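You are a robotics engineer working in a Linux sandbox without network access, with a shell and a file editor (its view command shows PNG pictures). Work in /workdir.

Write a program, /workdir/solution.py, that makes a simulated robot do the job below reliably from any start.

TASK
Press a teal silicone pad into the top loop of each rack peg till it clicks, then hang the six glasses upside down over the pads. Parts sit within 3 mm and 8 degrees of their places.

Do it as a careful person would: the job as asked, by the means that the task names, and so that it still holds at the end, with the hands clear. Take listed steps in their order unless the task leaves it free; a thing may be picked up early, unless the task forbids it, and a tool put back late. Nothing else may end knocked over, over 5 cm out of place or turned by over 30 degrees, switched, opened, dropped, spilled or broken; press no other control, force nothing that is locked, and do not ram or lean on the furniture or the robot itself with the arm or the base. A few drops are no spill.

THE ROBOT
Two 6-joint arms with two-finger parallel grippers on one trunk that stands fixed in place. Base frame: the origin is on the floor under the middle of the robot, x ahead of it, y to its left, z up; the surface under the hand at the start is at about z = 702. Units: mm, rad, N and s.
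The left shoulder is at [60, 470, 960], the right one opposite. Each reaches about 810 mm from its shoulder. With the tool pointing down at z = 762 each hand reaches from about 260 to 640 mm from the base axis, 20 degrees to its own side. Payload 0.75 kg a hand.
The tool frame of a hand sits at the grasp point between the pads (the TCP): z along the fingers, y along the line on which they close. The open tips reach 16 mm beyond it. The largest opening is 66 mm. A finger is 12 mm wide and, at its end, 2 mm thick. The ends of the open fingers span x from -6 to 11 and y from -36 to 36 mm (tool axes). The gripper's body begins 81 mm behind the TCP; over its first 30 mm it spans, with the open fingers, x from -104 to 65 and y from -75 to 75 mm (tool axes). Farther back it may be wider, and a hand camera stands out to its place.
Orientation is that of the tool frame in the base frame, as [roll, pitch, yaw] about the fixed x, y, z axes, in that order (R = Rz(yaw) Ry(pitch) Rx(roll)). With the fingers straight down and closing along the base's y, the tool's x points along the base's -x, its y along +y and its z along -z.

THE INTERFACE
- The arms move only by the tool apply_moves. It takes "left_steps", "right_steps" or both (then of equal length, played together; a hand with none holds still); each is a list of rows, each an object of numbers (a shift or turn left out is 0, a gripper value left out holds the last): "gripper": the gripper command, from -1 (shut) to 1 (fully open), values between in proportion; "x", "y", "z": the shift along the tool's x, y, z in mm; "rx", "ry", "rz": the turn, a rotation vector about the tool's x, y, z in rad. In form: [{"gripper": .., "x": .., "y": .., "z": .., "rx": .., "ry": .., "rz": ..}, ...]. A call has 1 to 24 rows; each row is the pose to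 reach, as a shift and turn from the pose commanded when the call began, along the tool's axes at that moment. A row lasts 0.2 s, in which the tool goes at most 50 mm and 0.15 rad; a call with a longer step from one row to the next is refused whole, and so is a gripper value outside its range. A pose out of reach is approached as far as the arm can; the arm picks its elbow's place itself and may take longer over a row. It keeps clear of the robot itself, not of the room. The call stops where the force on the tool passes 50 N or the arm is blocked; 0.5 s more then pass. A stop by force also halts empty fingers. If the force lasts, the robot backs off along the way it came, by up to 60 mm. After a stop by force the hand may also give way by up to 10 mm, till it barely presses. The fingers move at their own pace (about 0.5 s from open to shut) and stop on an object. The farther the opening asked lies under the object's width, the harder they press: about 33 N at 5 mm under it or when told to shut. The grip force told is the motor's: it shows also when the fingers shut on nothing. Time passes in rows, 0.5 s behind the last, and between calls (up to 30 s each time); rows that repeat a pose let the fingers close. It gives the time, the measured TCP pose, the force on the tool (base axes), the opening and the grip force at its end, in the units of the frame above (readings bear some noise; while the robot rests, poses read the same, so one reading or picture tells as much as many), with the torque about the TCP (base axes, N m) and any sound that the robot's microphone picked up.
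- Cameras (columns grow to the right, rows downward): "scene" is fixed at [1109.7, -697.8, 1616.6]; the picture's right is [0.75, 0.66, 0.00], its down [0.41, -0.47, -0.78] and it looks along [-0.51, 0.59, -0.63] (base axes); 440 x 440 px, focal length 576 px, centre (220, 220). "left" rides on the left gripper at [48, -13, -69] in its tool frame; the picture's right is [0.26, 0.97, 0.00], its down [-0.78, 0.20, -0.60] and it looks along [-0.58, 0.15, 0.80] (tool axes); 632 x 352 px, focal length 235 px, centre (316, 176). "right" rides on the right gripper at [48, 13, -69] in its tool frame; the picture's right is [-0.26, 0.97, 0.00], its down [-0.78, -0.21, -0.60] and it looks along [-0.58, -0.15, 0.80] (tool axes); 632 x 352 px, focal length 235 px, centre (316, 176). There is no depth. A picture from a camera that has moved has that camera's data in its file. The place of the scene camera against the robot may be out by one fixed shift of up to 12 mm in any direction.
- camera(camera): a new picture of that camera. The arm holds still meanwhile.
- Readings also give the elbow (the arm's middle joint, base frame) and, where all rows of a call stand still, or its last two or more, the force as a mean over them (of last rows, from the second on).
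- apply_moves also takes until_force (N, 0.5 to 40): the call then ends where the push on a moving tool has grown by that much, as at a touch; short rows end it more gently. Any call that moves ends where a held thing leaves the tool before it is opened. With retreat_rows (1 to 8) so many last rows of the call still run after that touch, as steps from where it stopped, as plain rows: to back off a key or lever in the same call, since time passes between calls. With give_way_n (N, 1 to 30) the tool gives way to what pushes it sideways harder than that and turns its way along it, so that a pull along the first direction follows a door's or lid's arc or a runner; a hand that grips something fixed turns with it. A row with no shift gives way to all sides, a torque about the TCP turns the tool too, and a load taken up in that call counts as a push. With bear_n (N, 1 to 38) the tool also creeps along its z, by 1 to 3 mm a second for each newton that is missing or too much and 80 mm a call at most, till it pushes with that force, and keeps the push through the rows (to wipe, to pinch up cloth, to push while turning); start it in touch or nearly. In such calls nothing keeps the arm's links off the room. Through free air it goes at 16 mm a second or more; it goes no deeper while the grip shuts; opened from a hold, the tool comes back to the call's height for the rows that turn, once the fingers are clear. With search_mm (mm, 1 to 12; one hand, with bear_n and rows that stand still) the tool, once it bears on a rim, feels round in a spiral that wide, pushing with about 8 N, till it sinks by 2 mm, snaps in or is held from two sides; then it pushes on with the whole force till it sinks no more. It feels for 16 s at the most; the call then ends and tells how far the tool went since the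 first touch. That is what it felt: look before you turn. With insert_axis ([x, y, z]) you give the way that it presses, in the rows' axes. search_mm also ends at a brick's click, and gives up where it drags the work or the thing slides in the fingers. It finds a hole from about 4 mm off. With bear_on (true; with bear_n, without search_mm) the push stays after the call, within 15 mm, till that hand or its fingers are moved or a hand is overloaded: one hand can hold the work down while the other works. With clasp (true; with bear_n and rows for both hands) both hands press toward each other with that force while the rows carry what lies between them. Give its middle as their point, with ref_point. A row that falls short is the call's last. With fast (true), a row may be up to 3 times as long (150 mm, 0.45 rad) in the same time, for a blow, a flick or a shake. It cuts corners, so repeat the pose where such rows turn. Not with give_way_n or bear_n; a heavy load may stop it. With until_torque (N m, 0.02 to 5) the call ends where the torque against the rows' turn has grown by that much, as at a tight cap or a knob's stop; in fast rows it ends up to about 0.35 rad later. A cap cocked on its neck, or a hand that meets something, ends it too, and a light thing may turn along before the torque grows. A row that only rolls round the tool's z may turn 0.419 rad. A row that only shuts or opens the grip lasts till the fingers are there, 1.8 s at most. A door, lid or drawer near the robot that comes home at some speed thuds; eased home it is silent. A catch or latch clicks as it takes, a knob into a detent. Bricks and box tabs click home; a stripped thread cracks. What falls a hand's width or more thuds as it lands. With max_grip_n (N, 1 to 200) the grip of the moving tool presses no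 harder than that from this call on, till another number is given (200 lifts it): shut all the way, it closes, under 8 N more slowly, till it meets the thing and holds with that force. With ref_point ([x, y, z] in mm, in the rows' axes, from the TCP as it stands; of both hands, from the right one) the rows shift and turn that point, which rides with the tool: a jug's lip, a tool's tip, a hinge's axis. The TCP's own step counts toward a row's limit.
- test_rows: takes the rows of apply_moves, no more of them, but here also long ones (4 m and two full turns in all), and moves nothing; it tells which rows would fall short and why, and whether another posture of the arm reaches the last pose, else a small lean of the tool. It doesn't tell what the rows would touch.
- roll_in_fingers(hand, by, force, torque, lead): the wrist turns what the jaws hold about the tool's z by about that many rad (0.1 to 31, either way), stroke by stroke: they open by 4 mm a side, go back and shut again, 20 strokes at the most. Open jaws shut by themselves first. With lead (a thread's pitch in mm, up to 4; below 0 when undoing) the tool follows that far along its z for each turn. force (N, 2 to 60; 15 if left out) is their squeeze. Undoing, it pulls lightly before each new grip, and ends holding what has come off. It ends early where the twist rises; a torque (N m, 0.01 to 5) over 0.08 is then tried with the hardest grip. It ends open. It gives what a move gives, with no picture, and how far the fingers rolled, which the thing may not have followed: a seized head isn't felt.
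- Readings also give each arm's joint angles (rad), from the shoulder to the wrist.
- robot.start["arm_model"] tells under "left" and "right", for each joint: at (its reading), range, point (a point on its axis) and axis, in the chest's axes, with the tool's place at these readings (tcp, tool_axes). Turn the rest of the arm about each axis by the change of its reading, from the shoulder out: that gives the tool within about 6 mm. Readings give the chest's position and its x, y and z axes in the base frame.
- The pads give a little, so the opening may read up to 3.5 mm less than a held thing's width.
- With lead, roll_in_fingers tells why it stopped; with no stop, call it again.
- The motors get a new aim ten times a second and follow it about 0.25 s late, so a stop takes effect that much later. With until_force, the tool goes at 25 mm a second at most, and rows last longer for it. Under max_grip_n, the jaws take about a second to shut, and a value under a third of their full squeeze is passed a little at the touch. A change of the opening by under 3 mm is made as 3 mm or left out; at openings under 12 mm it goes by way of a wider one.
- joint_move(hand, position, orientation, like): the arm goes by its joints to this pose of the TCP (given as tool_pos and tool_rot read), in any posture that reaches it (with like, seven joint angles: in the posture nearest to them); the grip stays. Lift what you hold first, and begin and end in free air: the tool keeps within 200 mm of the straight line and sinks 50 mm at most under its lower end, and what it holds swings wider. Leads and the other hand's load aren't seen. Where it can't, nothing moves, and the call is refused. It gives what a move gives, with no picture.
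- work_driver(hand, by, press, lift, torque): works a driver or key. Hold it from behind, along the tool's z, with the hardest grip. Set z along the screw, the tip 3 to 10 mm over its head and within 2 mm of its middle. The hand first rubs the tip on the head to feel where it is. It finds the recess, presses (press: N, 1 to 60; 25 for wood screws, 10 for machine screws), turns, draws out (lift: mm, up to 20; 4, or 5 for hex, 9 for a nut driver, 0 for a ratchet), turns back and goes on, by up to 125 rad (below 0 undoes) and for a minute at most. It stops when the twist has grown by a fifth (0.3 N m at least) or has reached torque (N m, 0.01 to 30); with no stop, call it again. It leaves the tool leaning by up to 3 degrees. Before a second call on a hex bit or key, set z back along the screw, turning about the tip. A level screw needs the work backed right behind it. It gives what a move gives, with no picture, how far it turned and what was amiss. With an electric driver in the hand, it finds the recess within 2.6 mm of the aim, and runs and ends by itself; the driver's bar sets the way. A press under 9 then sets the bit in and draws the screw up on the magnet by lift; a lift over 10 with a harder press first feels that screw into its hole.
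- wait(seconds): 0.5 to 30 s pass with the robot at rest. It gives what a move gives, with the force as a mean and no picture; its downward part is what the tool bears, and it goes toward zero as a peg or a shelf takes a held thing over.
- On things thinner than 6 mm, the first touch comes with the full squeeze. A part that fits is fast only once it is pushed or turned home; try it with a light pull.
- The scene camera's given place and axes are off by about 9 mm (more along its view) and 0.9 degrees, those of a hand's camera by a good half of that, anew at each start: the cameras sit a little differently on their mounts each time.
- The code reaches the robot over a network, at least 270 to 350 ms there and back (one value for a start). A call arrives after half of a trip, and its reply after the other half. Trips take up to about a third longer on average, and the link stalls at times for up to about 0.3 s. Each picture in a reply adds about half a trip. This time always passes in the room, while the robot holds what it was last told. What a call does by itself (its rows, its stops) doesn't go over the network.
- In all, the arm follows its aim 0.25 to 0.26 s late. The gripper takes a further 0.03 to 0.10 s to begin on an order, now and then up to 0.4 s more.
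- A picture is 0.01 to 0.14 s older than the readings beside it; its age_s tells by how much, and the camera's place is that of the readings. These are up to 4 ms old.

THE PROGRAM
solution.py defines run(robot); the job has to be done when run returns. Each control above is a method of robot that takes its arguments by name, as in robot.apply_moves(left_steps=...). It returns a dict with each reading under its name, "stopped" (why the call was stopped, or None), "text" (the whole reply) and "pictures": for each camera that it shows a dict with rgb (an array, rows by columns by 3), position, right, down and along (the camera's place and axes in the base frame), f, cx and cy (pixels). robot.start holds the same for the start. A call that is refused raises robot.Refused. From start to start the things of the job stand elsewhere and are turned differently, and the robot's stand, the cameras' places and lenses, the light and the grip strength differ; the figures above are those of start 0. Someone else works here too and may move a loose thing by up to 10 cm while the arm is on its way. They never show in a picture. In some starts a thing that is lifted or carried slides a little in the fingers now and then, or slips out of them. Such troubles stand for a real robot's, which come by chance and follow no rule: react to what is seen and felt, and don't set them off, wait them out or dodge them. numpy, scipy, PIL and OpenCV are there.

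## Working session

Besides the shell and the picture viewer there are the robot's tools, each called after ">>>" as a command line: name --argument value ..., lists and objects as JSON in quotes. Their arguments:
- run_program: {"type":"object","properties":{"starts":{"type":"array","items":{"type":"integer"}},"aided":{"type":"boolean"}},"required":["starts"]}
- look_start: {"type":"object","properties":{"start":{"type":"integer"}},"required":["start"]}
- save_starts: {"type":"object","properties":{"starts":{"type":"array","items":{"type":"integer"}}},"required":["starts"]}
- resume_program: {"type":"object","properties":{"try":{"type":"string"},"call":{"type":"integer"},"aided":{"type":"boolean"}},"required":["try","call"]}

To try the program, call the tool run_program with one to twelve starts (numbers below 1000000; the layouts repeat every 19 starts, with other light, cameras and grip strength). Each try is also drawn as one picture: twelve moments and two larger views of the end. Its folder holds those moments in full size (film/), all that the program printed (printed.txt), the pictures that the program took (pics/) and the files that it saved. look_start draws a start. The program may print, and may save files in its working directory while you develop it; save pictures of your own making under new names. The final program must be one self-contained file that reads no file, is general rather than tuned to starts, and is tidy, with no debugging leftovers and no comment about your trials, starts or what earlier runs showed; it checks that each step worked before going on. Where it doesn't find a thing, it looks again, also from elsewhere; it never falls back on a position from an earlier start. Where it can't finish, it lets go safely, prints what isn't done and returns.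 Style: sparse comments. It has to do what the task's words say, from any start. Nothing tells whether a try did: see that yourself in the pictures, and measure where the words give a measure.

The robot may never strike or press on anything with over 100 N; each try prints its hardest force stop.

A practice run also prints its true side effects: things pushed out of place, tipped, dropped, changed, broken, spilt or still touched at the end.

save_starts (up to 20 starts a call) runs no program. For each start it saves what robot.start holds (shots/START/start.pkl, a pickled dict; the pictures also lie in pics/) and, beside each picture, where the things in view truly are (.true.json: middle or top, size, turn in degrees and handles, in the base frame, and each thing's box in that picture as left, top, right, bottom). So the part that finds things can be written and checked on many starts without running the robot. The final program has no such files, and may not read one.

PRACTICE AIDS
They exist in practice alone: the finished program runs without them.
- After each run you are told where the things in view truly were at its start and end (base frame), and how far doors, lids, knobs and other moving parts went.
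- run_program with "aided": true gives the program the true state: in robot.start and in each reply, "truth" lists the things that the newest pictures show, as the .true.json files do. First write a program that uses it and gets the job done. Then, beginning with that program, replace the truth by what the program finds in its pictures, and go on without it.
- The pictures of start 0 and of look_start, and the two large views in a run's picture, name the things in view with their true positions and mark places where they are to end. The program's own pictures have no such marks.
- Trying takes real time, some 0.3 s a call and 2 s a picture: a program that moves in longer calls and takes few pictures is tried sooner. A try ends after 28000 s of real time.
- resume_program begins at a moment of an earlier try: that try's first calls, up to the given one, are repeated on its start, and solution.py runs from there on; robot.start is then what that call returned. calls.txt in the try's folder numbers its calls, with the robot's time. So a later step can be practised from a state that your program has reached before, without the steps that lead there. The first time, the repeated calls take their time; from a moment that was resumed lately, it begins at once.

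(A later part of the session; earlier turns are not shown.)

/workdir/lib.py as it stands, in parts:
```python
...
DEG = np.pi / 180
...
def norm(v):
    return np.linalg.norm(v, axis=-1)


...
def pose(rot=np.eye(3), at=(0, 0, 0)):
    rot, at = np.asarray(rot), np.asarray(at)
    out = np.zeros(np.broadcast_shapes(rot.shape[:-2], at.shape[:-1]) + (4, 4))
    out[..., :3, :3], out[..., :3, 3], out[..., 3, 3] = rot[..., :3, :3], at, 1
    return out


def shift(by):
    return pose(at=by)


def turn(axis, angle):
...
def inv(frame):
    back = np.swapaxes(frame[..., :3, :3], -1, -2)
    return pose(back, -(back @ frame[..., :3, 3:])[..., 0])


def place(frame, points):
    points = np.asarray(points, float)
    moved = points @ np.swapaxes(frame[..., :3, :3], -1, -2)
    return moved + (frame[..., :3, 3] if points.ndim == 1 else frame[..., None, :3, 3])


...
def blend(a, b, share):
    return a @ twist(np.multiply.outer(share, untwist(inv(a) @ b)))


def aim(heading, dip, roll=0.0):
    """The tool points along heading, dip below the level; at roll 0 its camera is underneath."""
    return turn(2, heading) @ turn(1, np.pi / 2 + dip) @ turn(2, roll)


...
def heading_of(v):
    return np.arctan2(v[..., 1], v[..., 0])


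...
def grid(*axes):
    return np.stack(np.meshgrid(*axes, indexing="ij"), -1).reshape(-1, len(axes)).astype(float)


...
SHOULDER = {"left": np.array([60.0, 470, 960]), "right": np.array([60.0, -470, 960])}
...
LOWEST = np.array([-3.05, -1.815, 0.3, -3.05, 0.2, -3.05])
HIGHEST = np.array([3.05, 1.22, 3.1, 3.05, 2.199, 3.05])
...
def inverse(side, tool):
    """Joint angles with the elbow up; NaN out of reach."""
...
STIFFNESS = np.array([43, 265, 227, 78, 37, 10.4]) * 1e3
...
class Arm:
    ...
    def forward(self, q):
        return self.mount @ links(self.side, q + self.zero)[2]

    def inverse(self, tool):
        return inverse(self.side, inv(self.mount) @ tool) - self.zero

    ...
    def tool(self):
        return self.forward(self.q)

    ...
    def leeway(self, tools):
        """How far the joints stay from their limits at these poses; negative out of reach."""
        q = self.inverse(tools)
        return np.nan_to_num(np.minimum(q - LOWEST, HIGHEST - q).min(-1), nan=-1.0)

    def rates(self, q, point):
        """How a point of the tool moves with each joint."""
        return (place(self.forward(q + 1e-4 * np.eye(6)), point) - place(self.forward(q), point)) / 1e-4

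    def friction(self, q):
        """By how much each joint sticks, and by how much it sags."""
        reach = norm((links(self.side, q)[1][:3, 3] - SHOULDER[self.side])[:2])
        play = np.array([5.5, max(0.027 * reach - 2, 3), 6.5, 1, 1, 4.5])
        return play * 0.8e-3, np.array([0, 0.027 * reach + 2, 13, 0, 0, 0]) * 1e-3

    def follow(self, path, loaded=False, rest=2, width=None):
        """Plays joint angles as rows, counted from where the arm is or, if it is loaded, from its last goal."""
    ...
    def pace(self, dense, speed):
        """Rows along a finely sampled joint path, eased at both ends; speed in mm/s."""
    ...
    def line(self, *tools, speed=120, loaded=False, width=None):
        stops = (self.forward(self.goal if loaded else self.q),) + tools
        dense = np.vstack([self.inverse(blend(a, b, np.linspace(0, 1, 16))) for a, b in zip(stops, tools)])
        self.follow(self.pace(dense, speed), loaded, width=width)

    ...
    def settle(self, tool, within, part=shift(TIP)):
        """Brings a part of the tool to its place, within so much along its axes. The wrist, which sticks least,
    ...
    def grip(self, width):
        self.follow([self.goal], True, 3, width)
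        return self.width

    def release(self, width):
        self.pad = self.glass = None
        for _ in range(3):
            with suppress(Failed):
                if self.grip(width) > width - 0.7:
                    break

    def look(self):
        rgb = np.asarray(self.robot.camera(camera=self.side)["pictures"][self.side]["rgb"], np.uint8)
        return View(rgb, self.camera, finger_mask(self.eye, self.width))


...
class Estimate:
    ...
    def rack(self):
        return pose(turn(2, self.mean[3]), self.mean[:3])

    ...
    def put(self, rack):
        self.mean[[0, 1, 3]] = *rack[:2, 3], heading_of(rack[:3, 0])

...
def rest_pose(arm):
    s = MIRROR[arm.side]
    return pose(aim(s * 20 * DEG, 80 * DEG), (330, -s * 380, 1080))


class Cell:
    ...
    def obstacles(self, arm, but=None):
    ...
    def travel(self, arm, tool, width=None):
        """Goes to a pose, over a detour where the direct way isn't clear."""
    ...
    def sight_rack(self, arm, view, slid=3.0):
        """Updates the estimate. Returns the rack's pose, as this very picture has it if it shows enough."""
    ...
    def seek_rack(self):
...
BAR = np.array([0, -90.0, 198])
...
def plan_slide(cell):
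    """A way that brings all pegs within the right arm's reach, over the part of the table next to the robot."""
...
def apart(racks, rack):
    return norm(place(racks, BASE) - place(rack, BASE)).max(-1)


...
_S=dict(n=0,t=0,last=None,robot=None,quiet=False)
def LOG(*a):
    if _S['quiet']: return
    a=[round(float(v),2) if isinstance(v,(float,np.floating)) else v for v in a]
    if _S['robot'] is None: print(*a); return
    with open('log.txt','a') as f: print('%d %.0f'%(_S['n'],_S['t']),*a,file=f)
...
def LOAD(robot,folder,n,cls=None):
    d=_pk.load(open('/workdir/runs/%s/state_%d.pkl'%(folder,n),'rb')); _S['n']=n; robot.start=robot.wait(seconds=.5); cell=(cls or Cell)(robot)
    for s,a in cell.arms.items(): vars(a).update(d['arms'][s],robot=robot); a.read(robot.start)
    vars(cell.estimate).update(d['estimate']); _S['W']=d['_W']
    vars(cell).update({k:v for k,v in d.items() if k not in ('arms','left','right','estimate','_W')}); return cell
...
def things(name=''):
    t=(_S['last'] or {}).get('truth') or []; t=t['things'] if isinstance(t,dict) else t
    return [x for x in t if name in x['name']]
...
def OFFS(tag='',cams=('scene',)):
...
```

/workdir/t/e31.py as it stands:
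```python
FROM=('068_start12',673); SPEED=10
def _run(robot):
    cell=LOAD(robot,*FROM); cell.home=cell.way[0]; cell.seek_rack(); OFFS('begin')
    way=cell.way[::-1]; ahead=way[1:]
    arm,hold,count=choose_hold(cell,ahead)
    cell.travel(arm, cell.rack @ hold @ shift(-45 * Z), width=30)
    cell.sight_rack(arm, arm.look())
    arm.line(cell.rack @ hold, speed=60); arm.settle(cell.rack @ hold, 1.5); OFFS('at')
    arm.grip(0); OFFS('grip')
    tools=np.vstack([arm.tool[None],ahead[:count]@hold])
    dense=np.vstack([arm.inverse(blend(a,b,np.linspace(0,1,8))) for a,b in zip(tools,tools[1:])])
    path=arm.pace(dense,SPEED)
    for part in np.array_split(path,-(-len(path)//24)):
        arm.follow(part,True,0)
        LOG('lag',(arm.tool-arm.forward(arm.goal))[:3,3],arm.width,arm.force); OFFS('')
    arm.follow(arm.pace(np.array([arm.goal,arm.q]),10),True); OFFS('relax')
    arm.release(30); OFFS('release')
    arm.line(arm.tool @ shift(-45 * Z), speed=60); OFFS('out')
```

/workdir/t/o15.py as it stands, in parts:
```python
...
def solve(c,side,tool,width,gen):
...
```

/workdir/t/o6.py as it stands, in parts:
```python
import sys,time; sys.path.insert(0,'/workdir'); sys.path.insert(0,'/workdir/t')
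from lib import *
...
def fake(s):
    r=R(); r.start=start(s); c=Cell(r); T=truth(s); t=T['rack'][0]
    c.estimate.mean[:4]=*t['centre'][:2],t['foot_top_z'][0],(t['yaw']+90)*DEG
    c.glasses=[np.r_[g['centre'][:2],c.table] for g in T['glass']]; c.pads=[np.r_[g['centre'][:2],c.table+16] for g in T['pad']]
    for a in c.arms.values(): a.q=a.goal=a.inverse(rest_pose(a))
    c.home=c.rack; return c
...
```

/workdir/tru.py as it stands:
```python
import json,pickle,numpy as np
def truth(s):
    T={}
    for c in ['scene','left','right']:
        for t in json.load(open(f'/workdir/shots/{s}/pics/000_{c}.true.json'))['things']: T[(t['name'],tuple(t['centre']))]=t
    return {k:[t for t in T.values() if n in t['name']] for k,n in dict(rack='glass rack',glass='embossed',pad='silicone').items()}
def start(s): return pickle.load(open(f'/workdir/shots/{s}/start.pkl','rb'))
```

>>> resume_program --try "068_start12" --call 673 --aided true

```text
start 12: the program crashed; ended at 1579 s after 27 calls; force stops 0; side effects: drip tray was pushed out of place; picture: runs/072_start12/film.png
truly, at the start (base frame, mm): embossed glass middle [375.0, 415.0, 748.0], turned -102.0 degrees; embossed glass middle [510.0, 428.0, 748.0], turned -69.0 degrees; embossed glass middle [401.0, 299.0, 748.0], turned 99.0 degrees; embossed glass middle [557.0, 191.0, 748.0], turned 30.0 degrees; embossed glass middle [520.0, 316.0, 748.0], turned -84.0 degrees; embossed glass middle [758.0, 328.0, 748.0], turned -66.0 degrees; silicone pad middle [624.0, -192.0, 704.0], turned -137.0 degrees; silicone pad middle [509.0, -183.0, 704.0], turned 108.0 degrees; silicone pad middle [404.0, -7.0, 704.0], turned 83.0 degrees; silicone pad middle [584.0, -353.0, 704.0], turned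 80.0 degrees; silicone pad middle [450.0, -90.0, 704.0], turned -59.0 degrees; silicone pad middle [476.0, -311.0, 704.0], turned -98.0 degrees; glass rack middle [593.0, 11.0, 811.0], turned -78.0 degrees; drip tray middle [593.0, 11.0, 704.0], turned -78.0 degrees
truly, at the end (base frame, mm): embossed glass middle [395.0, -176.0, 831.0], turned -3.0 degrees; embossed glass middle [487.0, -169.0, 832.0], turned -47.0 degrees; embossed glass middle [355.0, -55.0, 831.0], turned 75.0 degrees; embossed glass middle [447.0, -55.0, 831.0], turned 117.0 degrees; embossed glass middle [294.0, -197.0, 831.0], turned 91.0 degrees; embossed glass middle [277.0, -78.0, 831.0], turned -98.0 degrees; glass rack middle [381.0, -124.0, 811.0], turned -166.0 degrees; folded paper middle [741.0, -219.0, 710.0], its own corners [[704.0, -291.0, 696.0], [772.0, -207.0, 697.0], [729.0, -187.0, 715.0], [700.0, -288.0, 698.0]], 100% lying open; folded paper middle [634.0, -287.0, 702.0], its own corners [[624.0, -224.0, 709.0], [638.0, -350.0, 696.0], [645.0, -349.0, 696.0], [629.0, -224.0, 709.0]], 100% lying open; drip tray middle [382.0, -125.0, 704.0], turned -166.0 degrees; folded paper middle [703.0, -308.0, 704.0], its own corners [[642.0, -307.0, 701.0], [733.0, -328.0, 701.0], [735.0, -291.0, 699.0], [642.0, -301.0, 700.0]], 100% lying open; folded paper middle [689.0, -329.0, 699.0], its own corners [[698.0, -268.0, 696.0], [675.0, -390.0, 704.0], [682.0, -391.0, 704.0], [703.0, -269.0, 696.0]], 100% lying open; tea box flap middle [886.0, -237.0, 979.0], turned to 134.4 degrees (shut 0.0, open 160.0); folded paper middle [727.0, -337.0, 699.0], its own corners [[730.0, -267.0, 696.0], [707.0, -375.0, 696.0], [741.0, -378.0, 696.0], [735.0, -267.0, 696.0]], 100% lying open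; folded paper middle [709.0, -361.0, 707.0], its own corners [[646.0, -376.0, 707.0], [774.0, -352.0, 709.0], [773.0, -345.0, 708.0], [645.0, -370.0, 706.0]], 100% lying open; folded paper middle [762.0, -340.0, 701.0], its own corners [[759.0, -269.0, 707.0], [759.0, -411.0, 697.0], [767.0, -410.0, 697.0], [764.0, -269.0, 707.0]], 100% lying open
truly, parts that move: tea box flap turns from 0 (shut) to 160 (open) degrees: 134.4 at the start, 134.4 to 134.4 on the way, 134.4 at the end
Traceback (most recent call last):
  File "solution.py", line 1972, in run
    def run(robot): _run(Spy(robot))
                    ~~~~^^^^^^^^^^^^
  File "solution.py", line 2029, in _run
    arm.follow(part,True,0)
    ~~~~~~~~~~^^^^^^^^^^^^^
  File "solution.py", line 221, in follow
    raise Failed(f"the {self.side} arm was {self.stopped}")
<run_path>.Failed: the right arm was stopped in row 21 (right hand): the held thing left the tool; the commanded pose is now the measured one
```

```bash
cd /workdir && ./L 072_start12
```

```text
/workdir/runs/072_start12
677 1519 by pads [0. 0. 0.54 -1.52 2.22 0. ] [0.79]
677 1519 true glass rack [384.0, -227.0, 811.0] est-true [1.5 2.27 -4.49] tilt 0 yaw -120.0
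678 1519 OFFS begin [384.0, -227.0, 811.0] -120.0 0 mean [-0.83 -0.15] [[0, -1], [-1, 0], [0, -1], [-1, 1], [-2, 0], [-1, 0]] 180
678 1519 hold right -30.0 0.0 90.0 7.77 15
678 1519 hold left -40.0 20.0 -90.0 3.56 15
683 1528 OFFS at [384.0, -227.0, 811.0] -120.0 0 mean [-0.83 -0.15] [[0, -1], [-1, 0], [0, -1], [-1, 1], [-2, 0], [-1, 0]] 180
685 1531 OFFS grip [384.0, -227.0, 811.0] -119.0 0 mean [-0.61 -0.58] [[0, -1], [0, -1], [0, -1], [-1, 0], [-2, 0], [0, -1]] 180
686 1537 lag [-5.78 -15.14 -7.25] 4.4 [-15.6 -17.7 1.8]
687 1537 OFFS [392.0, -226.0, 815.0] -117.0 2 mean [-0.75 0.85] [[0, 0], [-1, 1], [0, 1], [-2, 1], [-1, 1], [0, 1]] 178
688 1543 lag [4.72 -24.44 -4.45] 1.1 [-6.2 -16.9 -0.5]
689 1543 OFFS [412.0, -218.0, 822.0] -110.0 5 mean [-0.42 1.55] [[0, 1], [0, 1], [0, 2], [-1, 2], [-1, 2], [0, 2]] 175
690 1549 lag [-0.73 -16.46 -4.76] 0.0 [-13.8 -15.4 2.5]
691 1549 OFFS [414.0, -209.0, 826.0] -112.0 7 mean [0.45 3.08] [[1, 0], [5, 6], [0, 3], [-1, 3], [-1, 3], [0, 4]] 173
692 1555 lag [-8.44 -3.95 -10.96] 0.0 [-15.6 -11.8 -2.9]
693 1555 OFFS [407.0, -190.0, 825.0] -127.0 8 mean [9.51 7.64] [[6, 1], [11, 10], [9, 8], [9, 7], [9, 8], [13, 11]] 171
694 1561 lag [-12.72 -9.95 -12.08] 0.0 [-25. -18.8 4.5]
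695 1561 OFFS [416.0, -177.0, 836.0] -131.0 12 mean [10.42 9.32] [[6, 2], [12, 10], [10, 10], [9, 9], [10, 11], [15, 13]] 167
696 1567 lag [-17.79 3.03 3.7 ] 1.4 [-26.2 -13.8 17.8]
697 1567 OFFS [432.0, -157.0, 851.0] -133.0 19 mean [10.59 12.17] [[6, 1], [12, 12], [11, 14], [10, 10], [10, 14], [15, 21]] 161
698 1572 lag [-33.14 17.95 9.81] 6.7 [-30. -13. 26.7]
699 1572 OFFS [445.0, -146.0, 860.0] -131.0 25 mean [12.75 17.13] [[11, 7], [13, 13], [13, 22], [13, 16], [11, 16], [17, 29]] 155
700 1579 ! stopped in row 21 (right hand): the held thing left the tool; the commanded pose is now the measured one None
  File "solution.py", line 221, in follow
    raise Failed(f"the {self.side} arm was {self.stopped}")
<run_path>.Failed: the right arm was stopped in row 21 (right hand): the held thing left the tool; the commanded pose is now the measured one
```

```bash
cd /workdir && python build.py && sed -n 1,30p t/o6.py | cut -c1-260; cat > t/o31.py <<'EOF'
import sys; sys.path.insert(0,'/workdir'); sys.path.insert(0,'/workdir/t')
from o14 import *
G=grid([60],[15,22,30,38],[0],[-30,-20,-10,0,10])
def H(h,dip,flip,yaw): return shift([0,-127,h])@aim((90+yaw)*DEG,dip*DEG,flip*DEG)@shift(-5*Z)
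R=[]
for s in range(19):
    c=fake(s); c.home=c.rack; c.pads=[]; c.way=plan_slide(c); c.glasses=[]; c.padded=set(range(6)); c.hung={p:0 for p in range(6)}
    way=c.way[::-1]; c.estimate.put(way[0]); arm=c.right
    for a in c.arms.values(): a.q=a.inverse(rest_pose(a))
    holds=np.array([H(*g) for g in G])
    ok=arm.leeway(way[:,None]@holds)>0.1; runs=np.cumprod(ok,0).sum(0)
    pts=c.obstacles(arm); pts=pts[norm(pts-place(c.rack,[0,-127,60]))>45]
    room=c.room(arm,c.rack@holds,12,points=pts); room2=c.room(arm,c.rack@shift(-30*Y)@holds,30)
    c.estimate.put(way[8]); pts=c.obstacles(arm); pts=pts[norm(pts-place(c.rack,[0,-127,60]))>45]; room3=c.room(arm,c.rack@holds,12,points=pts)
    R.append((runs,room,room2,room3))
    p=place(way,[0,-127,0])-SHOULDER['right']
    print(s,'post near',place(way[0],[0,-127,0]).round()[:2],'r',norm(p[[0,-1],:2]).round(),'axis-vs-plane',((heading_of(way[:,:3,1])-heading_of(p))/DEG)[[0,6,12,-1]].round(),'left',apart(way,way[-1])[-5:].round())
R=np.array(R)
for i,g in enumerate(G): print(g,'runs',R[:,0,i].astype(int).tolist(),'room',np.sort(R[:,1,i])[[0,4,9]].round(),np.sort(R[:,2,i])[[0,4,9]].round(),np.median(R[:,3,i]).round())
EOF
python t/o31.py
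```

```text
import sys,time; sys.path.insert(0,'/workdir'); sys.path.insert(0,'/workdir/t')
from lib import *
import lib
from tru import truth,start
from lay import base,P
class R: pass
def fake(s):
    r=R(); r.start=start(s); c=Cell(r); T=truth(s); t=T['rack'][0]
    c.estimate.mean[:4]=*t['centre'][:2],t['foot_top_z'][0],(t['yaw']+90)*DEG
    c.glasses=[np.r_[g['centre'][:2],c.table] for g in T['glass']]; c.pads=[np.r_[g['centre'][:2],c.table+16] for g in T['pad']]
    for a in c.arms.values(): a.q=a.goal=a.inverse(rest_pose(a))
    c.home=c.rack; return c
if __name__=='__main__':
  ims=[]; lib._S['quiet']=True
  for s in range(19):
    c=fake(s); way=plan_slide(c); im=base(s); out=np.vstack([ring(32,0,16)[i*4:i*4+5]+np.multiply(q,(55,100,0)) for i,q in enumerate(((1,1,0),(-1,1,0),(-1,-1,0),(1,-1,0)))])
    L=[]
    for p in list(c.pads):
        keep=c.pads; c.pads=[q for q in keep if q is not p]; T,lean=pad_grips(c,p); g=choose_low(c,c.right,T,52,50*lean); c.pads=keep; L.append(None if g is None else round(angle_between(g[:3,2],-Z)/DEG))
    for w in way[[7,9,11,13,15]]: cv2.polylines(im,[np.array([P(b) for b in place(w,out)])],True,(200,150,0))
    c.pads=[]; H=[]; like=None
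    for i,w in enumerate(way[[0,7,9,11,13,15]]):
        c.right.width=30 if i==0 else 4
        try: like=post_grip(c,w,POST_IN_TOOL,like); H.append('%.0f/%.2f'%(heading_of(like[:3,2])/DEG,c.right.leeway(like)))
        except Failed: H.append('--')
    print(s,way[-1][:2,3].round(),round(heading_of(way[-1][:3,0])/DEG),round(norm((place(way[-1],LOOPS)-SHOULDER['right'])[:,:2]).max()),*H,L)
    ims.append(im)
  from mont import mont
  mont(ims,4)
0 post near [ 323. -340.] r [294. 637.] axis-vs-plane [34. 30. 33. 61.] left [152. 131.  87.  44.   0.]
1 post near [ 306. -253.] r [328. 558.] axis-vs-plane [ 7. 18. 30. 59.] left [144. 131.  87.  44.   0.]
2 post near [ 330. -343.] r [299. 698.] axis-vs-plane [47. 36. 37. 64.] left [159. 131.  87.  44.   0.]
3 post near [ 304. -251.] r [328. 574.] axis-vs-plane [ 1. 37. 75. 72.] left [39. 25. 17.  8.  0.]
4 post near [ 305. -252.] r [328. 656.] axis-vs-plane [ 3. 37. 78. 76.] left [46. 25. 17.  8.  0.]
5 post near [ 323. -340.] r [294. 670.] axis-vs-plane [34. 35. 45. 71.] left [157. 131.  87.  44.   0.]
6 post near [ 322. -339.] r [293. 712.] axis-vs-plane [33. 29. 36. 63.] left [160. 131.  87.  44.   0.]
7 post near [ 304. -251.] r [328. 604.] axis-vs-plane [ 1. 31. 66. 69.] left [62. 39. 26. 13.  0.]
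8 post near [ 303. -250.] r [328. 543.] axis-vs-plane [-2. 33. 69. 66.] left [37. 25. 17.  8.  0.]
9 post near [ 294. -302.] r [288. 520.] axis-vs-plane [ 4. 18. 33. 62.] left [144. 131.  87.  44.   0.]
10 post near [ 325. -341.] r [295. 659.] axis-vs-plane [38. 32. 35. 63.] left [154. 131.  87.  44.   0.]
11 post near [ 322. -339.] r [293. 596.] axis-vs-plane [32. 32. 38. 65.] left [149. 131.  87.  44.   0.]
12 post near [ 321. -338.] r [292. 663.] axis-vs-plane [30. 32. 44. 69.] left [156. 131.  87.  44.   0.]
13 post near [ 329. -342.] r [298. 676.] axis-vs-plane [44. 33. 31. 59.] left [155. 131.  87.  44.   0.]
14 post near [ 323. -339.] r [293. 645.] axis-vs-plane [33. 30. 34. 62.] left [153. 131.  87.  44.   0.]
15 post near [ 320. -337.] r [292. 654.] axis-vs-plane [27. 32. 45. 70.] left [156. 131.  87.  44.   0.]
16 post near [ 319. -298.] r [311. 630.] axis-vs-plane [23. 29. 40. 67.] left [151. 131.  87.  44.   0.]
17 post near [ 324. -340.] r [294. 642.] axis-vs-plane [36. 36. 44. 70.] left [154. 131.  87.  44.   0.]
18 post near [ 322. -339.] r [293. 588.] axis-vs-plane [31. 31. 36. 64.] left [148. 131.  87.  44.   0.]
[ 60.  15.   0. -30.] runs [0, 3, 2, 2, 2, 0, 0, 2, 2, 6, 1, 0, 0, 2, 0, 0, 1, 1, 0] room [-inf -inf -48.] [-inf -inf -48.] -inf
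[ 60.  15.   0. -20.] runs [3, 1, 3, 2, 1, 3, 2, 2, 2, 4, 3, 3, 2, 3, 3, 0, 0, 3, 3] room [-inf -50. -44.] [-inf -50. -44.] -inf
[ 60.  15.   0. -10.] runs [4, 0, 2, 1, 0, 3, 3, 1, 1, 1, 4, 4, 4, 3, 4, 4, 3, 3, 5] room [-inf -49. -40.] [-inf -51. -45.] -inf
[60. 15.  0.  0.] runs [3, 0, 0, 0, 0, 3, 3, 0, 0, 0, 3, 3, 3, 0, 3, 4, 3, 2, 4] room [-inf -36. -16.] [-inf -inf -32.] 19.0
[60. 15.  0. 10.] runs [1, 3, 0, 2, 2, 1, 1, 2, 0, 6, 0, 1, 2, 0, 2, 2, 2, 0, 2] room [-inf -43.  11.] [-inf -49.  -5.] 18.0
[ 60.  22.   0. -30.] runs [0, 1, 2, 1, 1, 0, 0, 1, 0, 5, 1, 0, 0, 2, 0, 0, 0, 0, 0] room [-inf -inf -21.] [-inf -43. -38.] -inf
[ 60.  22.   0. -20.] runs [2, 0, 2, 1, 1, 2, 1, 1, 1, 3, 2, 2, 2, 2, 2, 1, 0, 2, 2] room [-inf -22. -19.] [-48. -34. -32.] -inf
[ 60.  22.   0. -10.] runs [3, 0, 1, 0, 0, 2, 2, 0, 0, 0, 3, 3, 3, 2, 3, 3, 2, 2, 3] room [-inf -22. -18.] [-inf -35. -21.] -inf
[60. 22.  0.  0.] runs [2, 0, 0, 0, 0, 2, 2, 0, 0, 0, 2, 2, 2, 0, 2, 3, 2, 1, 3] room [-inf -inf -18.] [-inf -inf -21.] 21.0
[60. 22.  0. 10.] runs [0, 1, 0, 0, 0, 0, 0, 0, 0, 5, 0, 0, 1, 0, 0, 2, 1, 0, 1] room [-inf -24.  -7.] [-inf -31. -13.] 17.0
[ 60.  30.   0. -30.] runs [0, 0, 1, 0, 0, 0, 0, 0, 0, 2, 0, 0, 0, 1, 0, 0, 0, 0, 0] room [-inf -inf -inf] [-inf -34. -32.] -inf
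[ 60.  30.   0. -20.] runs [1, 0, 1, 0, 0, 1, 1, 0, 0, 1, 1, 0, 0, 1, 1, 0, 0, 1, 1] room [-inf -11.  -7.] [-38. -29. -26.] -inf
[ 60.  30.   0. -10.] runs [1, 0, 0, 0, 0, 1, 1, 0, 0, 0, 1, 1, 2, 0, 2, 2, 0, 1, 2] room [-inf -inf   8.] [-inf -30.  -5.] 13.0
[60. 30.  0.  0.] runs [1, 0, 0, 0, 0, 0, 0, 0, 0, 0, 0, 0, 1, 0, 1, 1, 1, 0, 1] room [-inf -inf   9.] [-inf -inf  -2.] 19.0
[60. 30.  0. 10.] runs [0, 0, 0, 0, 0, 0, 0, 0, 0, 2, 0, 0, 0, 0, 0, 0, 0, 0, 0] room [-inf -inf -inf] [-inf -inf -26.] 13.0
[ 60.  38.   0. -30.] runs [0, 0, 0, 0, 0, 0, 0, 0, 0, 0, 0, 0, 0, 0, 0, 0, 0, 0, 0] room [-inf -inf -inf] [-inf -inf -inf] -inf
[ 60.  38.   0. -20.] runs [0, 0, 0, 0, 0, 0, 0, 0, 0, 0, 0, 0, 0, 0, 0, 0, 0, 0, 0] room [-inf -inf -inf] [-inf -25. -19.] 3.0
[ 60.  38.   0. -10.] runs [0, 0, 0, 0, 0, 0, 0, 0, 0, 0, 0, 0, 0, 0, 0, 0, 0, 0, 0] room [-inf -inf -inf] [-inf -inf  -4.] 9.0
[60. 38.  0.  0.] runs [0, 0, 0, 0, 0, 0, 0, 0, 0, 0, 0, 0, 0, 0, 0, 0, 0, 0, 0] room [-inf -inf -inf] [-inf -inf -inf] 12.0
[60. 38.  0. 10.] runs [0, 0, 14, 0, 0, 0, 0, 0, 0, 0, 0, 0, 0, 0, 0, 0, 0, 0, 0] room [-inf -inf -inf] [-inf -inf -inf] 10.0
```

```bash
cd /workdir && cat > t/o31.py <<'EOF'
import sys; sys.path.insert(0,'/workdir'); sys.path.insert(0,'/workdir/t')
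from o14 import *
G=np.vstack([grid([70,95],[25,32,40,48],[0],[-20,-10,0,10]),grid([85,110],[30,38],[180],[-20,-10,0,10])])
def H(h,dip,flip,yaw): return shift([0,-128.8+.03*h,h])@aim((90+yaw)*DEG,dip*DEG,flip*DEG)@shift(-5*Z)
inv0=lib.inverse
def neg(side,tool):
    q=inv0(side,tool); q[...,3]-=np.pi*np.sign(q[...,3]); q[...,5]-=np.pi*np.sign(q[...,5]); q[...,4]*=-1; return q
R=[]
for s in range(19):
    lib.inverse=inv0; LOWEST[4],HIGHEST[4]=.2,2.199
    c=fake(s); c.home=c.rack; c.pads=[]; c.way=plan_slide(c); c.glasses=[]; c.padded=set(range(6)); c.hung={p:0 for p in range(6)}
    way=c.way[::-1]; arm=c.right
    holds=np.array([H(*g) for g in G]); out=[]
    for br in (0,1):
        if br: lib.inverse=neg; LOWEST[4],HIGHEST[4]=-1.83,-.2
        c.estimate.put(way[0])
        ok=arm.leeway(way[:,None]@holds)>0.06; runs=np.cumprod(ok,0).sum(0); left=np.where(runs>0,norm((way-way[-1])[:,:2,3])[runs-1],999)
        pts=c.obstacles(arm); pts=pts[norm(place(inv(c.rack),pts)-[0,-127,80],)>0]; loc=place(inv(c.rack),pts); near=(norm(loc[:,:2]-[0,-127])<8)&(loc[:,2]<140)
        room=c.room(arm,c.rack@holds,16,points=pts[~near]); room2=c.room(arm,c.rack@holds@shift(-30*Z),22)
        out.append((left,room,room2))
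    R.append(np.where(G[:,2]==0,out[1],out[0]))
R=np.array(R)
for i,g in enumerate(G): print(g,'left',R[:,0,i].astype(int).tolist(),'room',np.sort(R[:,1,i])[[0,4,9]].round(),np.sort(R[:,2,i])[[0,4,9]].round())
EOF
python t/o31.py | sed 's/  */ /g; s/, / /g'
```

```text
[ 70. 25. 0. -20.] left [0 0 22 0 30 22 22 0 0 0 0 0 22 0 0 22 0 0 0] room [-18. -15. -9.] [-45. -37. -28.]
[ 70. 25. 0. -10.] left [0 0 22 0 42 22 45 0 0 0 22 0 22 22 22 22 22 22 0] room [-21. -11. 2.] [-48. -21. -9.]
[70. 25. 0. 0.] left [22 0 45 0 42 45 45 18 0 0 22 0 45 22 22 45 22 22 0] room [-21. -9. 3.] [-43. -16. 3.]
[70. 25. 0. 10.] left [22 0 45 26 57 45 45 37 0 0 45 22 45 45 45 45 45 45 22] room [-18. -3. 11.] [-39. -16. 16.]
[ 70. 32. 0. -20.] left [0 0 22 0 30 22 22 0 0 0 0 0 22 0 0 22 0 0 0] room [-11. -6. -5.] [-34. -28. -18.]
[ 70. 32. 0. -10.] left [0 0 22 0 30 22 22 0 0 0 22 0 22 22 0 22 0 22 0] room [-11. -8. 9.] [-37. -11. -3.]
[70. 32. 0. 0.] left [22 0 45 0 42 45 45 9 0 0 22 0 45 22 22 22 22 22 0] room [-11. -6. 11.] [-32. -7. 6.]
[70. 32. 0. 10.] left [22 0 45 26 57 45 45 28 0 0 45 22 45 45 22 45 22 45 22] room [-11. -0. 10.] [-31. -4. 15.]
[ 70. 40. 0. -20.] left [0 0 22 0 30 22 22 0 0 0 0 0 22 0 0 0 0 0 0] room [-0. 1. 1.] [-21. -13. -11.]
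[ 70. 40. 0. -10.] left [0 0 22 0 30 22 22 0 0 0 22 0 22 22 0 22 0 22 0] room [-2. 4. 6.] [-19. -4. 5.]
[70. 40. 0. 0.] left [22 0 45 0 42 22 45 0 0 0 22 0 22 22 22 22 22 22 0] room [-2. 4. 10.] [-15. -0. 13.]
[70. 40. 0. 10.] left [22 0 45 26 42 45 45 18 0 0 22 0 45 22 22 45 22 22 0] room [-0. 4. 6.] [-16. 4. 13.]
[ 70. 48. 0. -20.] left [108 0 147 0 30 22 197 0 0 0 112 0 22 167 109 0 0 0 0] room [-1. -1. -1.] [-7. -4. 8.]
[ 70. 48. 0. -10.] left [0 0 22 0 30 22 45 0 0 0 22 0 22 22 0 22 0 22 0] room [-1. -1. -1.] [-3. 4. 11.]
[70. 48. 0. 0.] left [22 0 45 0 42 22 45 0 0 0 22 0 22 22 22 22 22 22 0] room [0. 0. 0.] [-2. 8. 11.]
[70. 48. 0. 10.] left [22 0 45 0 42 45 45 18 0 0 22 0 45 22 22 45 22 22 0] room [-1. -1. -1.] [ 4. 11. 11.]
[ 95. 25. 0. -20.] left [0 0 22 0 30 22 22 0 0 0 0 0 22 0 0 0 0 0 0] room [-17. -14. -9.] [-45. -37. -25.]
[ 95. 25. 0. -10.] left [0 0 22 0 30 22 22 0 0 0 22 0 22 22 0 22 0 22 0] room [-20. -8. 4.] [-48. -12. -5.]
[95. 25. 0. 0.] left [22 0 45 0 42 45 45 9 0 0 22 0 22 22 22 22 22 22 0] room [-17. -3. 13.] [-42. -8. 5.]
[95. 25. 0. 10.] left [22 0 45 26 57 45 45 28 0 0 45 22 45 45 22 45 22 45 22] room [-18. -2. 12.] [-38. -4. 17.]
[ 95. 32. 0. -20.] left [0 0 22 0 30 22 22 0 0 0 0 0 0 0 0 0 0 0 0] room [-7. -5. -3.] [-33. -28. -18.]
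[ 95. 32. 0. -10.] left [0 0 22 0 30 22 22 0 0 0 0 0 22 22 0 22 0 0 0] room [-11. 5. 11.] [-36. -9. 0.]
[95. 32. 0. 0.] left [0 0 45 0 42 22 45 0 0 0 22 0 22 22 22 22 22 22 0] room [-7. 10. 13.] [-31. 4. 16.]
[95. 32. 0. 10.] left [22 0 45 26 42 45 45 18 0 0 22 0 45 22 22 45 22 22 0] room [-9. 10. 11.] [-30. 4. 17.]
[ 95. 40. 0. -20.] left [0 0 22 0 30 0 22 0 0 0 0 0 0 93 0 0 0 0 0] room [0. 2. 2.] [-15. -12. -9.]
[ 95. 40. 0. -10.] left [0 0 22 0 30 22 22 0 0 0 0 0 22 22 0 22 0 0 0] room [4. 6. 6.] [-18. -1. 6.]
[95. 40. 0. 0.] left [0 0 22 0 42 22 45 0 0 0 22 0 22 22 22 22 22 22 0] room [ 8. 12. 12.] [-15. 11. 16.]
[95. 40. 0. 10.] left [22 0 45 0 42 45 45 18 0 0 22 0 45 22 22 45 22 22 0] room [5. 7. 7.] [-16. 16. 16.]
[ 95. 48. 0. -20.] left [147 88 200 0 30 22 223 0 0 0 155 0 0 192 149 0 0 0 0] room [1. 1. 1.] [5. 7. 8.]
[ 95. 48. 0. -10.] left [0 0 22 0 30 22 22 0 0 0 0 0 22 22 0 22 0 0 0] room [5. 5. 5.] [ 4. 11. 14.]
[95. 48. 0. 0.] left [0 0 45 0 42 22 45 0 0 0 22 0 22 22 22 22 22 22 0] room [8. 8. 8.] [ 7. 14. 14.]
[95. 48. 0. 10.] left [22 0 45 0 42 45 45 9 0 0 22 0 45 22 22 22 22 22 0] room [6. 6. 6.] [ 4. 14. 14.]
[ 85. 30. 180. -20.] left [0 142 22 142 196 22 22 172 129 133 0 0 22 0 0 0 999 0 0] room [-inf -51. -15.] [-60. -45. -35.]
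[ 85. 30. 180. -10.] left [0 999 22 176 243 22 22 208 144 170 22 0 22 22 0 22 0 22 0] room [-54. -37. 3.] [-60. -43. -14.]
[ 85. 30. 180. 0.] left [22 0 45 999 999 45 45 999 999 999 22 0 22 22 22 22 22 22 0] room [-inf -40. 11.] [-inf -43. 7.]
[ 85. 30. 180. 10.] left [22 0 45 26 57 45 45 28 0 0 22 22 45 45 22 45 22 22 0] room [-21. -1. 10.] [-38. -14. 12.]
[ 85. 38. 180. -20.] left [0 133 22 142 196 22 22 154 115 133 0 0 0 0 0 0 999 0 0] room [-inf -37. -16.] [-47. -33. -27.]
[ 85. 38. 180. -10.] left [0 999 22 176 243 22 22 208 144 180 0 0 22 22 0 22 0 0 0] room [-41. -33. 3.] [-39. -26. -13.]
[ 85. 38. 180. 0.] left [0 0 45 999 999 22 45 999 999 999 22 0 22 22 22 22 22 22 0] room [-inf -33. 9.] [-inf -27. 10.]
[ 85. 38. 180. 10.] left [22 0 45 0 42 45 45 18 0 0 22 0 45 22 22 45 22 22 0] room [-22. 1. 9.] [-20. -13. 10.]
[110. 30. 180. -20.] left [0 133 22 142 196 0 22 154 115 133 0 0 0 0 0 0 999 0 0] room [-inf -37. -15.] [-44. -35. -31.]
[110. 30. 180. -10.] left [0 999 22 176 243 22 22 190 144 170 0 0 22 0 0 22 0 0 0] room [-40. -33. 4.] [-39. -26. -14.]
[110. 30. 180. 0.] left [0 0 22 999 999 22 45 999 999 999 22 0 22 22 22 22 22 22 0] room [-inf -33. 12.] [-inf -35. 12.]
[110. 30. 180. 10.] left [22 0 45 26 42 45 45 18 0 0 22 0 45 22 22 45 22 22 0] room [-20. 2. 11.] [-33. -13. 12.]
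[110. 38. 180. -20.] left [0 133 22 142 196 0 22 154 115 133 0 0 0 0 0 0 999 0 0] room [-inf -22. -12.] [-35. -22. -17.]
[110. 38. 180. -10.] left [0 999 22 176 243 22 22 190 144 170 0 0 22 0 0 22 0 0 0] room [-25. -12. 3.] [-26. -22. -2.]
[110. 38. 180. 0.] left [0 0 22 999 999 22 45 999 999 999 22 0 22 22 22 22 0 22 0] room [-inf -8. 11.] [-inf -7. 10.]
[110. 38. 180. 10.] left [22 0 45 0 42 45 45 9 0 0 22 0 45 22 22 22 22 22 0] room [-10. 1. 10.] [-19. 2. 10.]
```

```bash
cd /workdir && cat > t/e32.py <<'EOF'
FROM=('068_start12',673); SPEED=12; LIFT=9
def _run(robot):
    cell=LOAD(robot,*FROM); cell.home=cell.way[0]; cell.seek_rack(); OFFS('begin')
    way=cell.way[::-1]; ahead=way[1:]; arm=cell.right
    hold=shift(cell.size*BAR*[1,-1,1])@turn(1,-30*DEG)@turn(0,np.pi+20*DEG)@turn(2,90*DEG)@shift(-Z); count=10
    cell.travel(arm, cell.rack @ hold @ shift(-45 * Z), width=30)
    cell.sight_rack(arm, arm.look())
    arm.line(cell.rack @ hold, speed=60); arm.settle(cell.rack @ hold, 1.5)
    arm.grip(0); OFFS('grip')
    tools=np.vstack([arm.tool[None],ahead[:count]@hold])
    dense=np.vstack([arm.inverse(blend(a,b,np.linspace(0,1,8))) for a,b in zip(tools,tools[1:])])
    path=arm.pace(dense,SPEED); force=np.zeros(3); new=LIFT*Z
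    for part in [path[:1].repeat(10,0)]+np.array_split(path,-(-len(path)//16)):
        f=np.linspace(force,new,len(part)+1)[1:]; force=new
        arm.follow([q+arm.rates(q,np.zeros(3))@ff/STIFFNESS for q,ff in zip(part,f)],True,0)
        J=arm.rates(arm.q,np.zeros(3)); C=J.T@(J/STIFFNESS[:,None]); d=(arm.goal-arm.q)@J
        new=np.r_[np.linalg.solve(C[:2,:2],d[:2]-C[:2,2]*LIFT),LIFT]
        w=1/arm.friction(arm.q)[0]; est=np.linalg.lstsq(J/STIFFNESS[:,None]*w[:,None],(arm.goal-arm.q)*w,rcond=None)[0]
        LOG('lag',(arm.tool-arm.forward(part[-1]))[:3,3],arm.width,'read',arm.force,'F',new,'full',np.linalg.solve(C,d),'ls',est); OFFS('')
        LOG('   in rack',[place(inv(_S['W']@pose(turn(2,(t['yaw']+90)*DEG),(*t['centre'][:2],696))),arm.tool[:3,3]) for t in things('glass rack')])
    arm.follow(arm.pace(np.array([arm.goal,arm.q]),10),True); OFFS('relax')
    arm.release(30); OFFS('release')
    arm.line(arm.tool @ shift(-45 * Z), speed=60); OFFS('out')
EOF
python build.py t/e32.py
```

```text
(no output)
```

>>> resume_program --try "068_start12" --call 673 --aided true

```text
start 12: the program ran to its end; ended at 1573 s after 31 calls; force stops 0; side effects: drip tray was pushed out of place; picture: runs/073_start12/film.png
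truly, at the start (base frame, mm): embossed glass middle [375.0, 415.0, 748.0], turned -102.0 degrees; embossed glass middle [510.0, 428.0, 748.0], turned -69.0 degrees; embossed glass middle [401.0, 299.0, 748.0], turned 99.0 degrees; embossed glass middle [557.0, 191.0, 748.0], turned 30.0 degrees; embossed glass middle [520.0, 316.0, 748.0], turned -84.0 degrees; embossed glass middle [758.0, 328.0, 748.0], turned -66.0 degrees; silicone pad middle [624.0, -192.0, 704.0], turned -137.0 degrees; silicone pad middle [509.0, -183.0, 704.0], turned 108.0 degrees; silicone pad middle [404.0, -7.0, 704.0], turned 83.0 degrees; silicone pad middle [584.0, -353.0, 704.0], turned 80.0 degrees; silicone pad middle [450.0, -90.0, 704.0], turned -59.0 degrees; silicone pad middle [476.0, -311.0, 704.0], turned -98.0 degrees; glass rack middle [593.0, 11.0, 811.0], turned -78.0 degrees; drip tray middle [593.0, 11.0, 704.0], turned -78.0 degrees
truly, at the end (base frame, mm): embossed glass middle [553.0, -107.0, 831.0], turned -168.0 degrees; embossed glass middle [598.0, -13.0, 831.0], turned -165.0 degrees; embossed glass middle [442.0, -48.0, 831.0], turned -163.0 degrees; embossed glass middle [479.0, 40.0, 831.0], turned 24.0 degrees; embossed glass middle [510.0, -192.0, 831.0], turned -131.0 degrees; embossed glass middle [396.0, -135.0, 831.0], turned 77.0 degrees; glass rack middle [505.0, -66.0, 811.0], turned -113.0 degrees; drip tray middle [504.0, -67.0, 704.0], turned -113.0 degrees; folded paper middle [741.0, -219.0, 710.0], its own corners [[704.0, -291.0, 696.0], [772.0, -207.0, 697.0], [729.0, -187.0, 715.0], [700.0, -288.0, 698.0]], 100% lying open; folded paper middle [634.0, -287.0, 702.0], its own corners [[624.0, -224.0, 709.0], [638.0, -350.0, 696.0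], [645.0, -349.0, 696.0], [629.0, -224.0, 709.0]], 100% lying open; folded paper middle [703.0, -308.0, 704.0], its own corners [[642.0, -307.0, 701.0], [733.0, -328.0, 701.0], [735.0, -291.0, 699.0], [642.0, -301.0, 700.0]], 100% lying open; folded paper middle [689.0, -329.0, 699.0], its own corners [[698.0, -268.0, 696.0], [675.0, -390.0, 704.0], [682.0, -391.0, 704.0], [703.0, -269.0, 696.0]], 100% lying open; tea box flap middle [886.0, -237.0, 979.0], turned to 134.4 degrees (shut 0.0, open 160.0)
truly, parts that move: tea box flap turns from 0 (shut) to 160 (open) degrees: 134.4 at the start, 134.4 to 134.4 on the way, 134.4 at the end
```

```bash
cd /workdir && ./L 073_start12; sed -i "s/^FROM=.*/FROM=('068_start16',712); SPEED=10/" t/e31.py && python build.py t/e31.py
```

```text
/workdir/runs/073_start12
677 1519 by pads [0. 0. 0.54 -1.52 2.22 0. ] [0.79]
677 1519 true glass rack [384.0, -227.0, 811.0] est-true [1.5 2.27 -4.49] tilt 0 yaw -120.0
678 1519 OFFS begin [384.0, -227.0, 811.0] -120.0 0 mean [-0.83 -0.15] [[0, -1], [-1, 0], [0, -1], [-1, 1], [-2, 0], [-1, 0]] 180
684 1531 OFFS grip [384.0, -227.0, 811.0] -120.0 0 mean [-0.83 -0.15] [[0, -1], [-1, 0], [0, -1], [-1, 1], [-2, 0], [-1, 0]] 180
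685 1534 lag [-0.58 -0.2 -0.05] 6.1 read [-3.4 -5.2 -9.5] F [0.49 0.31 9. ] full [0.71 0.48 8.61] ls [0.45 -0.11 15.72]
686 1534 OFFS [384.0, -227.0, 811.0] -120.0 0 mean [-0.73 -0.29] [[-1, -1], [0, -1], [0, -1], [-2, 1], [-2, 0], [0, 0]] 180
686 1534 in rack [([-0.32, 93.03, 194.94])]
687 1539 lag [-2.45 -3.1 -4.5 ] 6.1 read [-13.5 -14.2 -7.5] F [3.37 2.54 9. ] full [2.4 1.78 10.76] ls [0.69 0.06 20.31]
688 1539 OFFS [400.0, -211.0, 811.0] -126.0 0 mean [-0.61 -0.03] [[0, 0], [0, 0], [0, -1], [-2, 1], [-2, 1], [-1, -1]] 180
688 1539 in rack [([0.71, 94.74, 194.26])]
689 1543 lag [2.01 -2.96 -4.29] 6.2 read [-13.6 -13.7 -8.1] F [3.25 2.99 9. ] full [1.26 1.36 12.41] ls [-0.45 -0.38 20.67]
690 1543 OFFS [426.0, -182.0, 811.0] -125.0 0 mean [-2.55 -1.75] [[-2, 0], [-1, -2], [-4, -5], [-3, 0], [-3, 0], [-2, -3]] 180
690 1543 in rack [([0.25, 94.71, 194.47])]
691 1548 lag [2.46 -1.54 -3.81] 6.4 read [-10.2 -12.8 -9.2] F [2.36 2.66 9. ] full [0.31 0.89 12.36] ls [-0.82 -0.39 18.94]
692 1548 OFFS [449.0, -152.0, 811.0] -122.0 0 mean [-2.72 -3.39] [[0, -1], [-2, -5], [-6, -9], [-2, 0], [-2, -1], [-4, -4]] 180
692 1548 in rack [([0.89, 94.38, 194.95])]
693 1552 lag [0.81 -0.67 -3.45] 6.6 read [-15. -20.2 -8.4] F [2.16 2.62 9. ] full [0.64 1.23 11.38] ls [-2.63 -1.87 17.13]
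694 1552 OFFS [469.0, -123.0, 811.0] -119.0 0 mean [-3.81 -3.73] [[-1, 0], [-3, -6], [-9, -12], [-3, 0], [-2, -1], [-6, -4]] 179
694 1552 in rack [([0.65, 95.09, 195.31])]
695 1557 lag [0.33 0.58 -3.32] 6.7 read [-15.9 -20.5 -7.7] F [1.69 2.15 9. ] full [0.12 0.65 11.34] ls [-2.48 -1.91 15.65]
696 1557 OFFS [487.0, -94.0, 811.0] -116.0 0 mean [-3.59 -4.06] [[0, -1], [-3, -8], [-8, -11], [-1, 1], [-2, 0], [-7, -5]] 177
696 1557 in rack [([1.59, 95.48, 195.43])]
697 1561 lag [0.76 2.07 -3.03] 6.8 read [-19.4 -24.4 -8.3] F [0.18 0.57 9. ] full [-1.66 -1.27 11.65] ls [-1.96 -1.92 16.27]
698 1561 OFFS [505.0, -66.0, 811.0] -113.0 0 mean [-4.5 -4.91] [[-1, -1], [-5, -10], [-9, -10], [-2, -1], [-1, -1], [-9, -6]] 177
698 1561 in rack [([1.34, 95.18, 195.73])]
700 1566 OFFS relax [505.0, -66.0, 811.0] -113.0 0 mean [-4.54 -4.39] [[0, -1], [-4, -10], [-10, -11], [-3, 0], [-2, 0], [-9, -5]] 178
702 1569 OFFS release [505.0, -66.0, 811.0] -113.0 0 mean [-4.48 -4.54] [[0, -1], [-4, -10], [-9, -12], [-3, 0], [-2, 0], [-9, -5]] 179
704 1572 OFFS out [505.0, -66.0, 811.0] -113.0 0 mean [-4.48 -4.54] [[0, -1], [-4, -10], [-9, -12], [-3, 0], [-2, 0], [-9, -5]] 179
```

>>> resume_program --try "068_start16" --call 712 --aided true

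```text
start 16: the program ran to its end; ended at 1607 s after 32 calls; force stops 0; side effects: none; picture: runs/074_start16/film.png
truly, at the start (base frame, mm): embossed glass middle [355.0, 384.0, 752.0], turned -62.0 degrees; embossed glass middle [493.0, 338.0, 752.0], turned -55.0 degrees; embossed glass middle [374.0, 166.0, 752.0], turned 133.0 degrees; embossed glass middle [509.0, 201.0, 752.0], turned 21.0 degrees; embossed glass middle [676.0, 366.0, 752.0], turned -29.0 degrees; embossed glass middle [711.0, 215.0, 752.0], turned -116.0 degrees; silicone pad middle [408.0, -72.0, 708.0], turned -167.0 degrees; silicone pad middle [445.0, -179.0, 708.0], turned 3.0 degrees; silicone pad middle [329.0, -184.0, 708.0], turned 10.0 degrees; silicone pad middle [437.0, -263.0, 708.0], turned 39.0 degrees; silicone pad middle [545.0, -239.0, 708.0], turned -104.0 degrees; silicone pad middle [530.0, -178.0, 708.0], turned 23.0 degrees; glass rack middle [564.0, 1.0, 815.0], turned -80.0 degrees; drip tray middle [564.0, 1.0, 708.0], turned -80.0 degrees; folded paper middle [595.0, -297.0, 706.0], its own corners [[587.0, -235.0, 713.0], [596.0, -361.0, 700.0], [604.0, -360.0, 700.0], [592.0, -234.0, 713.0]], 100% lying open
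truly, at the end (base frame, mm): embossed glass middle [626.0, -3.0, 835.0], turned -166.0 degrees; embossed glass middle [608.0, 90.0, 835.0], turned 52.0 degrees; embossed glass middle [499.0, -29.0, 835.0], turned 138.0 degrees; embossed glass middle [642.0, -94.0, 835.0], turned 106.0 degrees; embossed glass middle [483.0, 69.0, 835.0], turned 117.0 degrees; embossed glass middle [518.0, -116.0, 835.0], turned -43.0 degrees; silicone pad middle [608.0, 92.0, 870.0], turned -53.0 degrees; silicone pad middle [482.0, 68.0, 870.0], turned 68.0 degrees; silicone pad middle [517.0, -116.0, 870.0], turned 21.0 degrees; silicone pad middle [626.0, -2.0, 870.0], turned 99.0 degrees; glass rack middle [561.0, -5.0, 815.0], turned -80.0 degrees; drip tray middle [561.0, -6.0, 708.0], turned -80.0 degrees; folded paper middle [685.0, -189.0, 706.0], its own corners [[603.0, -191.0, 703.0], [707.0, -215.0, 700.0], [708.0, -163.0, 700.0], [603.0, -186.0, 703.0]], 100% lying open; folded paper middle [595.0, -297.0, 706.0], its own corners [[587.0, -235.0, 713.0], [596.0, -361.0, 700.0], [604.0, -360.0, 700.0], [592.0, -234.0, 713.0]], 100% lying open; folded paper middle [660.0, -320.0, 708.0], its own corners [[599.0, -318.0, 706.0], [690.0, -341.0, 705.0], [692.0, -304.0, 703.0], [599.0, -313.0, 706.0]], 100% lying open; folded paper middle [648.0, -339.0, 703.0], its own corners [[655.0, -278.0, 701.0], [635.0, -400.0, 708.0], [642.0, -401.0, 708.0], [661.0, -279.0, 701.0]], 100% lying open
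```

```bash
cd /workdir && ./L 074_start16
```

```text
/workdir/runs/074_start16
715 1544 by pads [0. 0. -1.05 -0.42 0.65 0. ] [0.88]
715 1544 true glass rack [378.0, -189.0, 815.0] est-true [1.38 1.42 -1.26] tilt 0 yaw -124.0
716 1544 OFFS begin [378.0, -189.0, 815.0] -124.0 0 mean [-0.56 -1.41] [[-1, -2], [0, -1], [-1, 0], [0, 0], [-2, -4], [0, 0]] 180
716 1544 hold right -20.0 0.0 90.0 9.78 15
716 1544 hold left -30.0 20.0 -90.0 8.12 15
720 1551 OFFS at [378.0, -189.0, 815.0] -124.0 0 mean [-0.56 -1.41] [[-1, -2], [0, -1], [-1, 0], [0, 0], [-2, -4], [0, 0]] 180
722 1553 OFFS grip [378.0, -189.0, 815.0] -124.0 0 mean [-0.56 -1.41] [[-1, -2], [0, -1], [-1, 0], [0, 0], [-2, -4], [0, 0]] 180
723 1558 lag [-1.62 -3.54 -1.91] 6.2 [-7.2 -6.2 1.8]
724 1558 OFFS [407.0, -167.0, 815.0] -121.0 0 mean [-0.36 -1.7 ] [[0, -2], [0, -2], [-1, 0], [0, -1], [-1, -4], [1, 0]] 180
725 1564 lag [-2.02 -4.91 -2.15] 6.2 [-6.2 -4.5 3. ]
726 1564 OFFS [434.0, -137.0, 815.0] -117.0 0 mean [-0.23 -1.16] [[0, -2], [0, -1], [-1, 0], [0, 0], [-1, -4], [1, -1]] 180
727 1570 lag [-0.63 -4.25 -2.27] 6.2 [-8.8 -10.3 1.1]
728 1570 OFFS [462.0, -104.0, 815.0] -113.0 0 mean [-0.66 -1.39] [[0, -2], [0, -1], [-1, -1], [0, -1], [-2, -4], [0, 0]] 180
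729 1576 lag [-1.05 -5.23 -2.69] 5.9 [-9.9 -8.4 1.7]
730 1576 OFFS [487.0, -73.0, 815.0] -108.0 0 mean [-0.84 -1.13] [[0, -2], [0, -1], [-2, 0], [-1, 0], [-2, -4], [0, 0]] 180
731 1581 lag [-0.73 -3.7 -3.16] 5.9 [-10.3 -8.1 1.3]
732 1581 OFFS [510.0, -44.0, 815.0] -102.0 0 mean [-0.69 -0.8 ] [[0, -1], [0, -1], [-1, 1], [-1, 0], [-2, -4], [0, 0]] 180
733 1587 lag [-0.62 -3.53 -3.35] 5.9 [-12.2 -10.3 -0.1]
734 1587 OFFS [529.0, -28.0, 815.0] -94.0 0 mean [-0.59 -1.27] [[0, -2], [0, -2], [-1, -1], [0, 0], [-2, -3], [1, 0]] 180
735 1593 lag [-0.19 -2.91 -3.72] 5.9 [-11.4 -9.5 1.3]
736 1593 OFFS [546.0, -15.0, 815.0] -87.0 0 mean [-0.3 -0.92] [[0, -1], [0, -1], [-1, 0], [0, 0], [-2, -4], [0, 0]] 180
737 1598 lag [-0.47 -3.03 -3.72] 5.9 [-16.1 -11.8 -0.3]
738 1598 OFFS [561.0, -5.0, 815.0] -80.0 0 mean [-0.56 -1.03] [[-1, -2], [0, -1], [-1, 0], [0, 0], [-2, -4], [1, 0]] 180
740 1601 OFFS relax [561.0, -5.0, 815.0] -80.0 0 mean [-0.42 -1.06] [[-1, -2], [0, -1], [-1, 0], [0, 0], [-2, -4], [1, 1]] 180
742 1603 OFFS release [561.0, -5.0, 815.0] -80.0 0 mean [-0.42 -1.06] [[-1, -2], [0, -1], [-1, 0], [0, 0], [-2, -4], [1, 1]] 180
744 1606 OFFS out [561.0, -5.0, 815.0] -80.0 0 mean [-0.42 -1.06] [[-1, -2], [0, -1], [-1, 0], [0, 0], [-2, -4], [1, 1]] 180
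```

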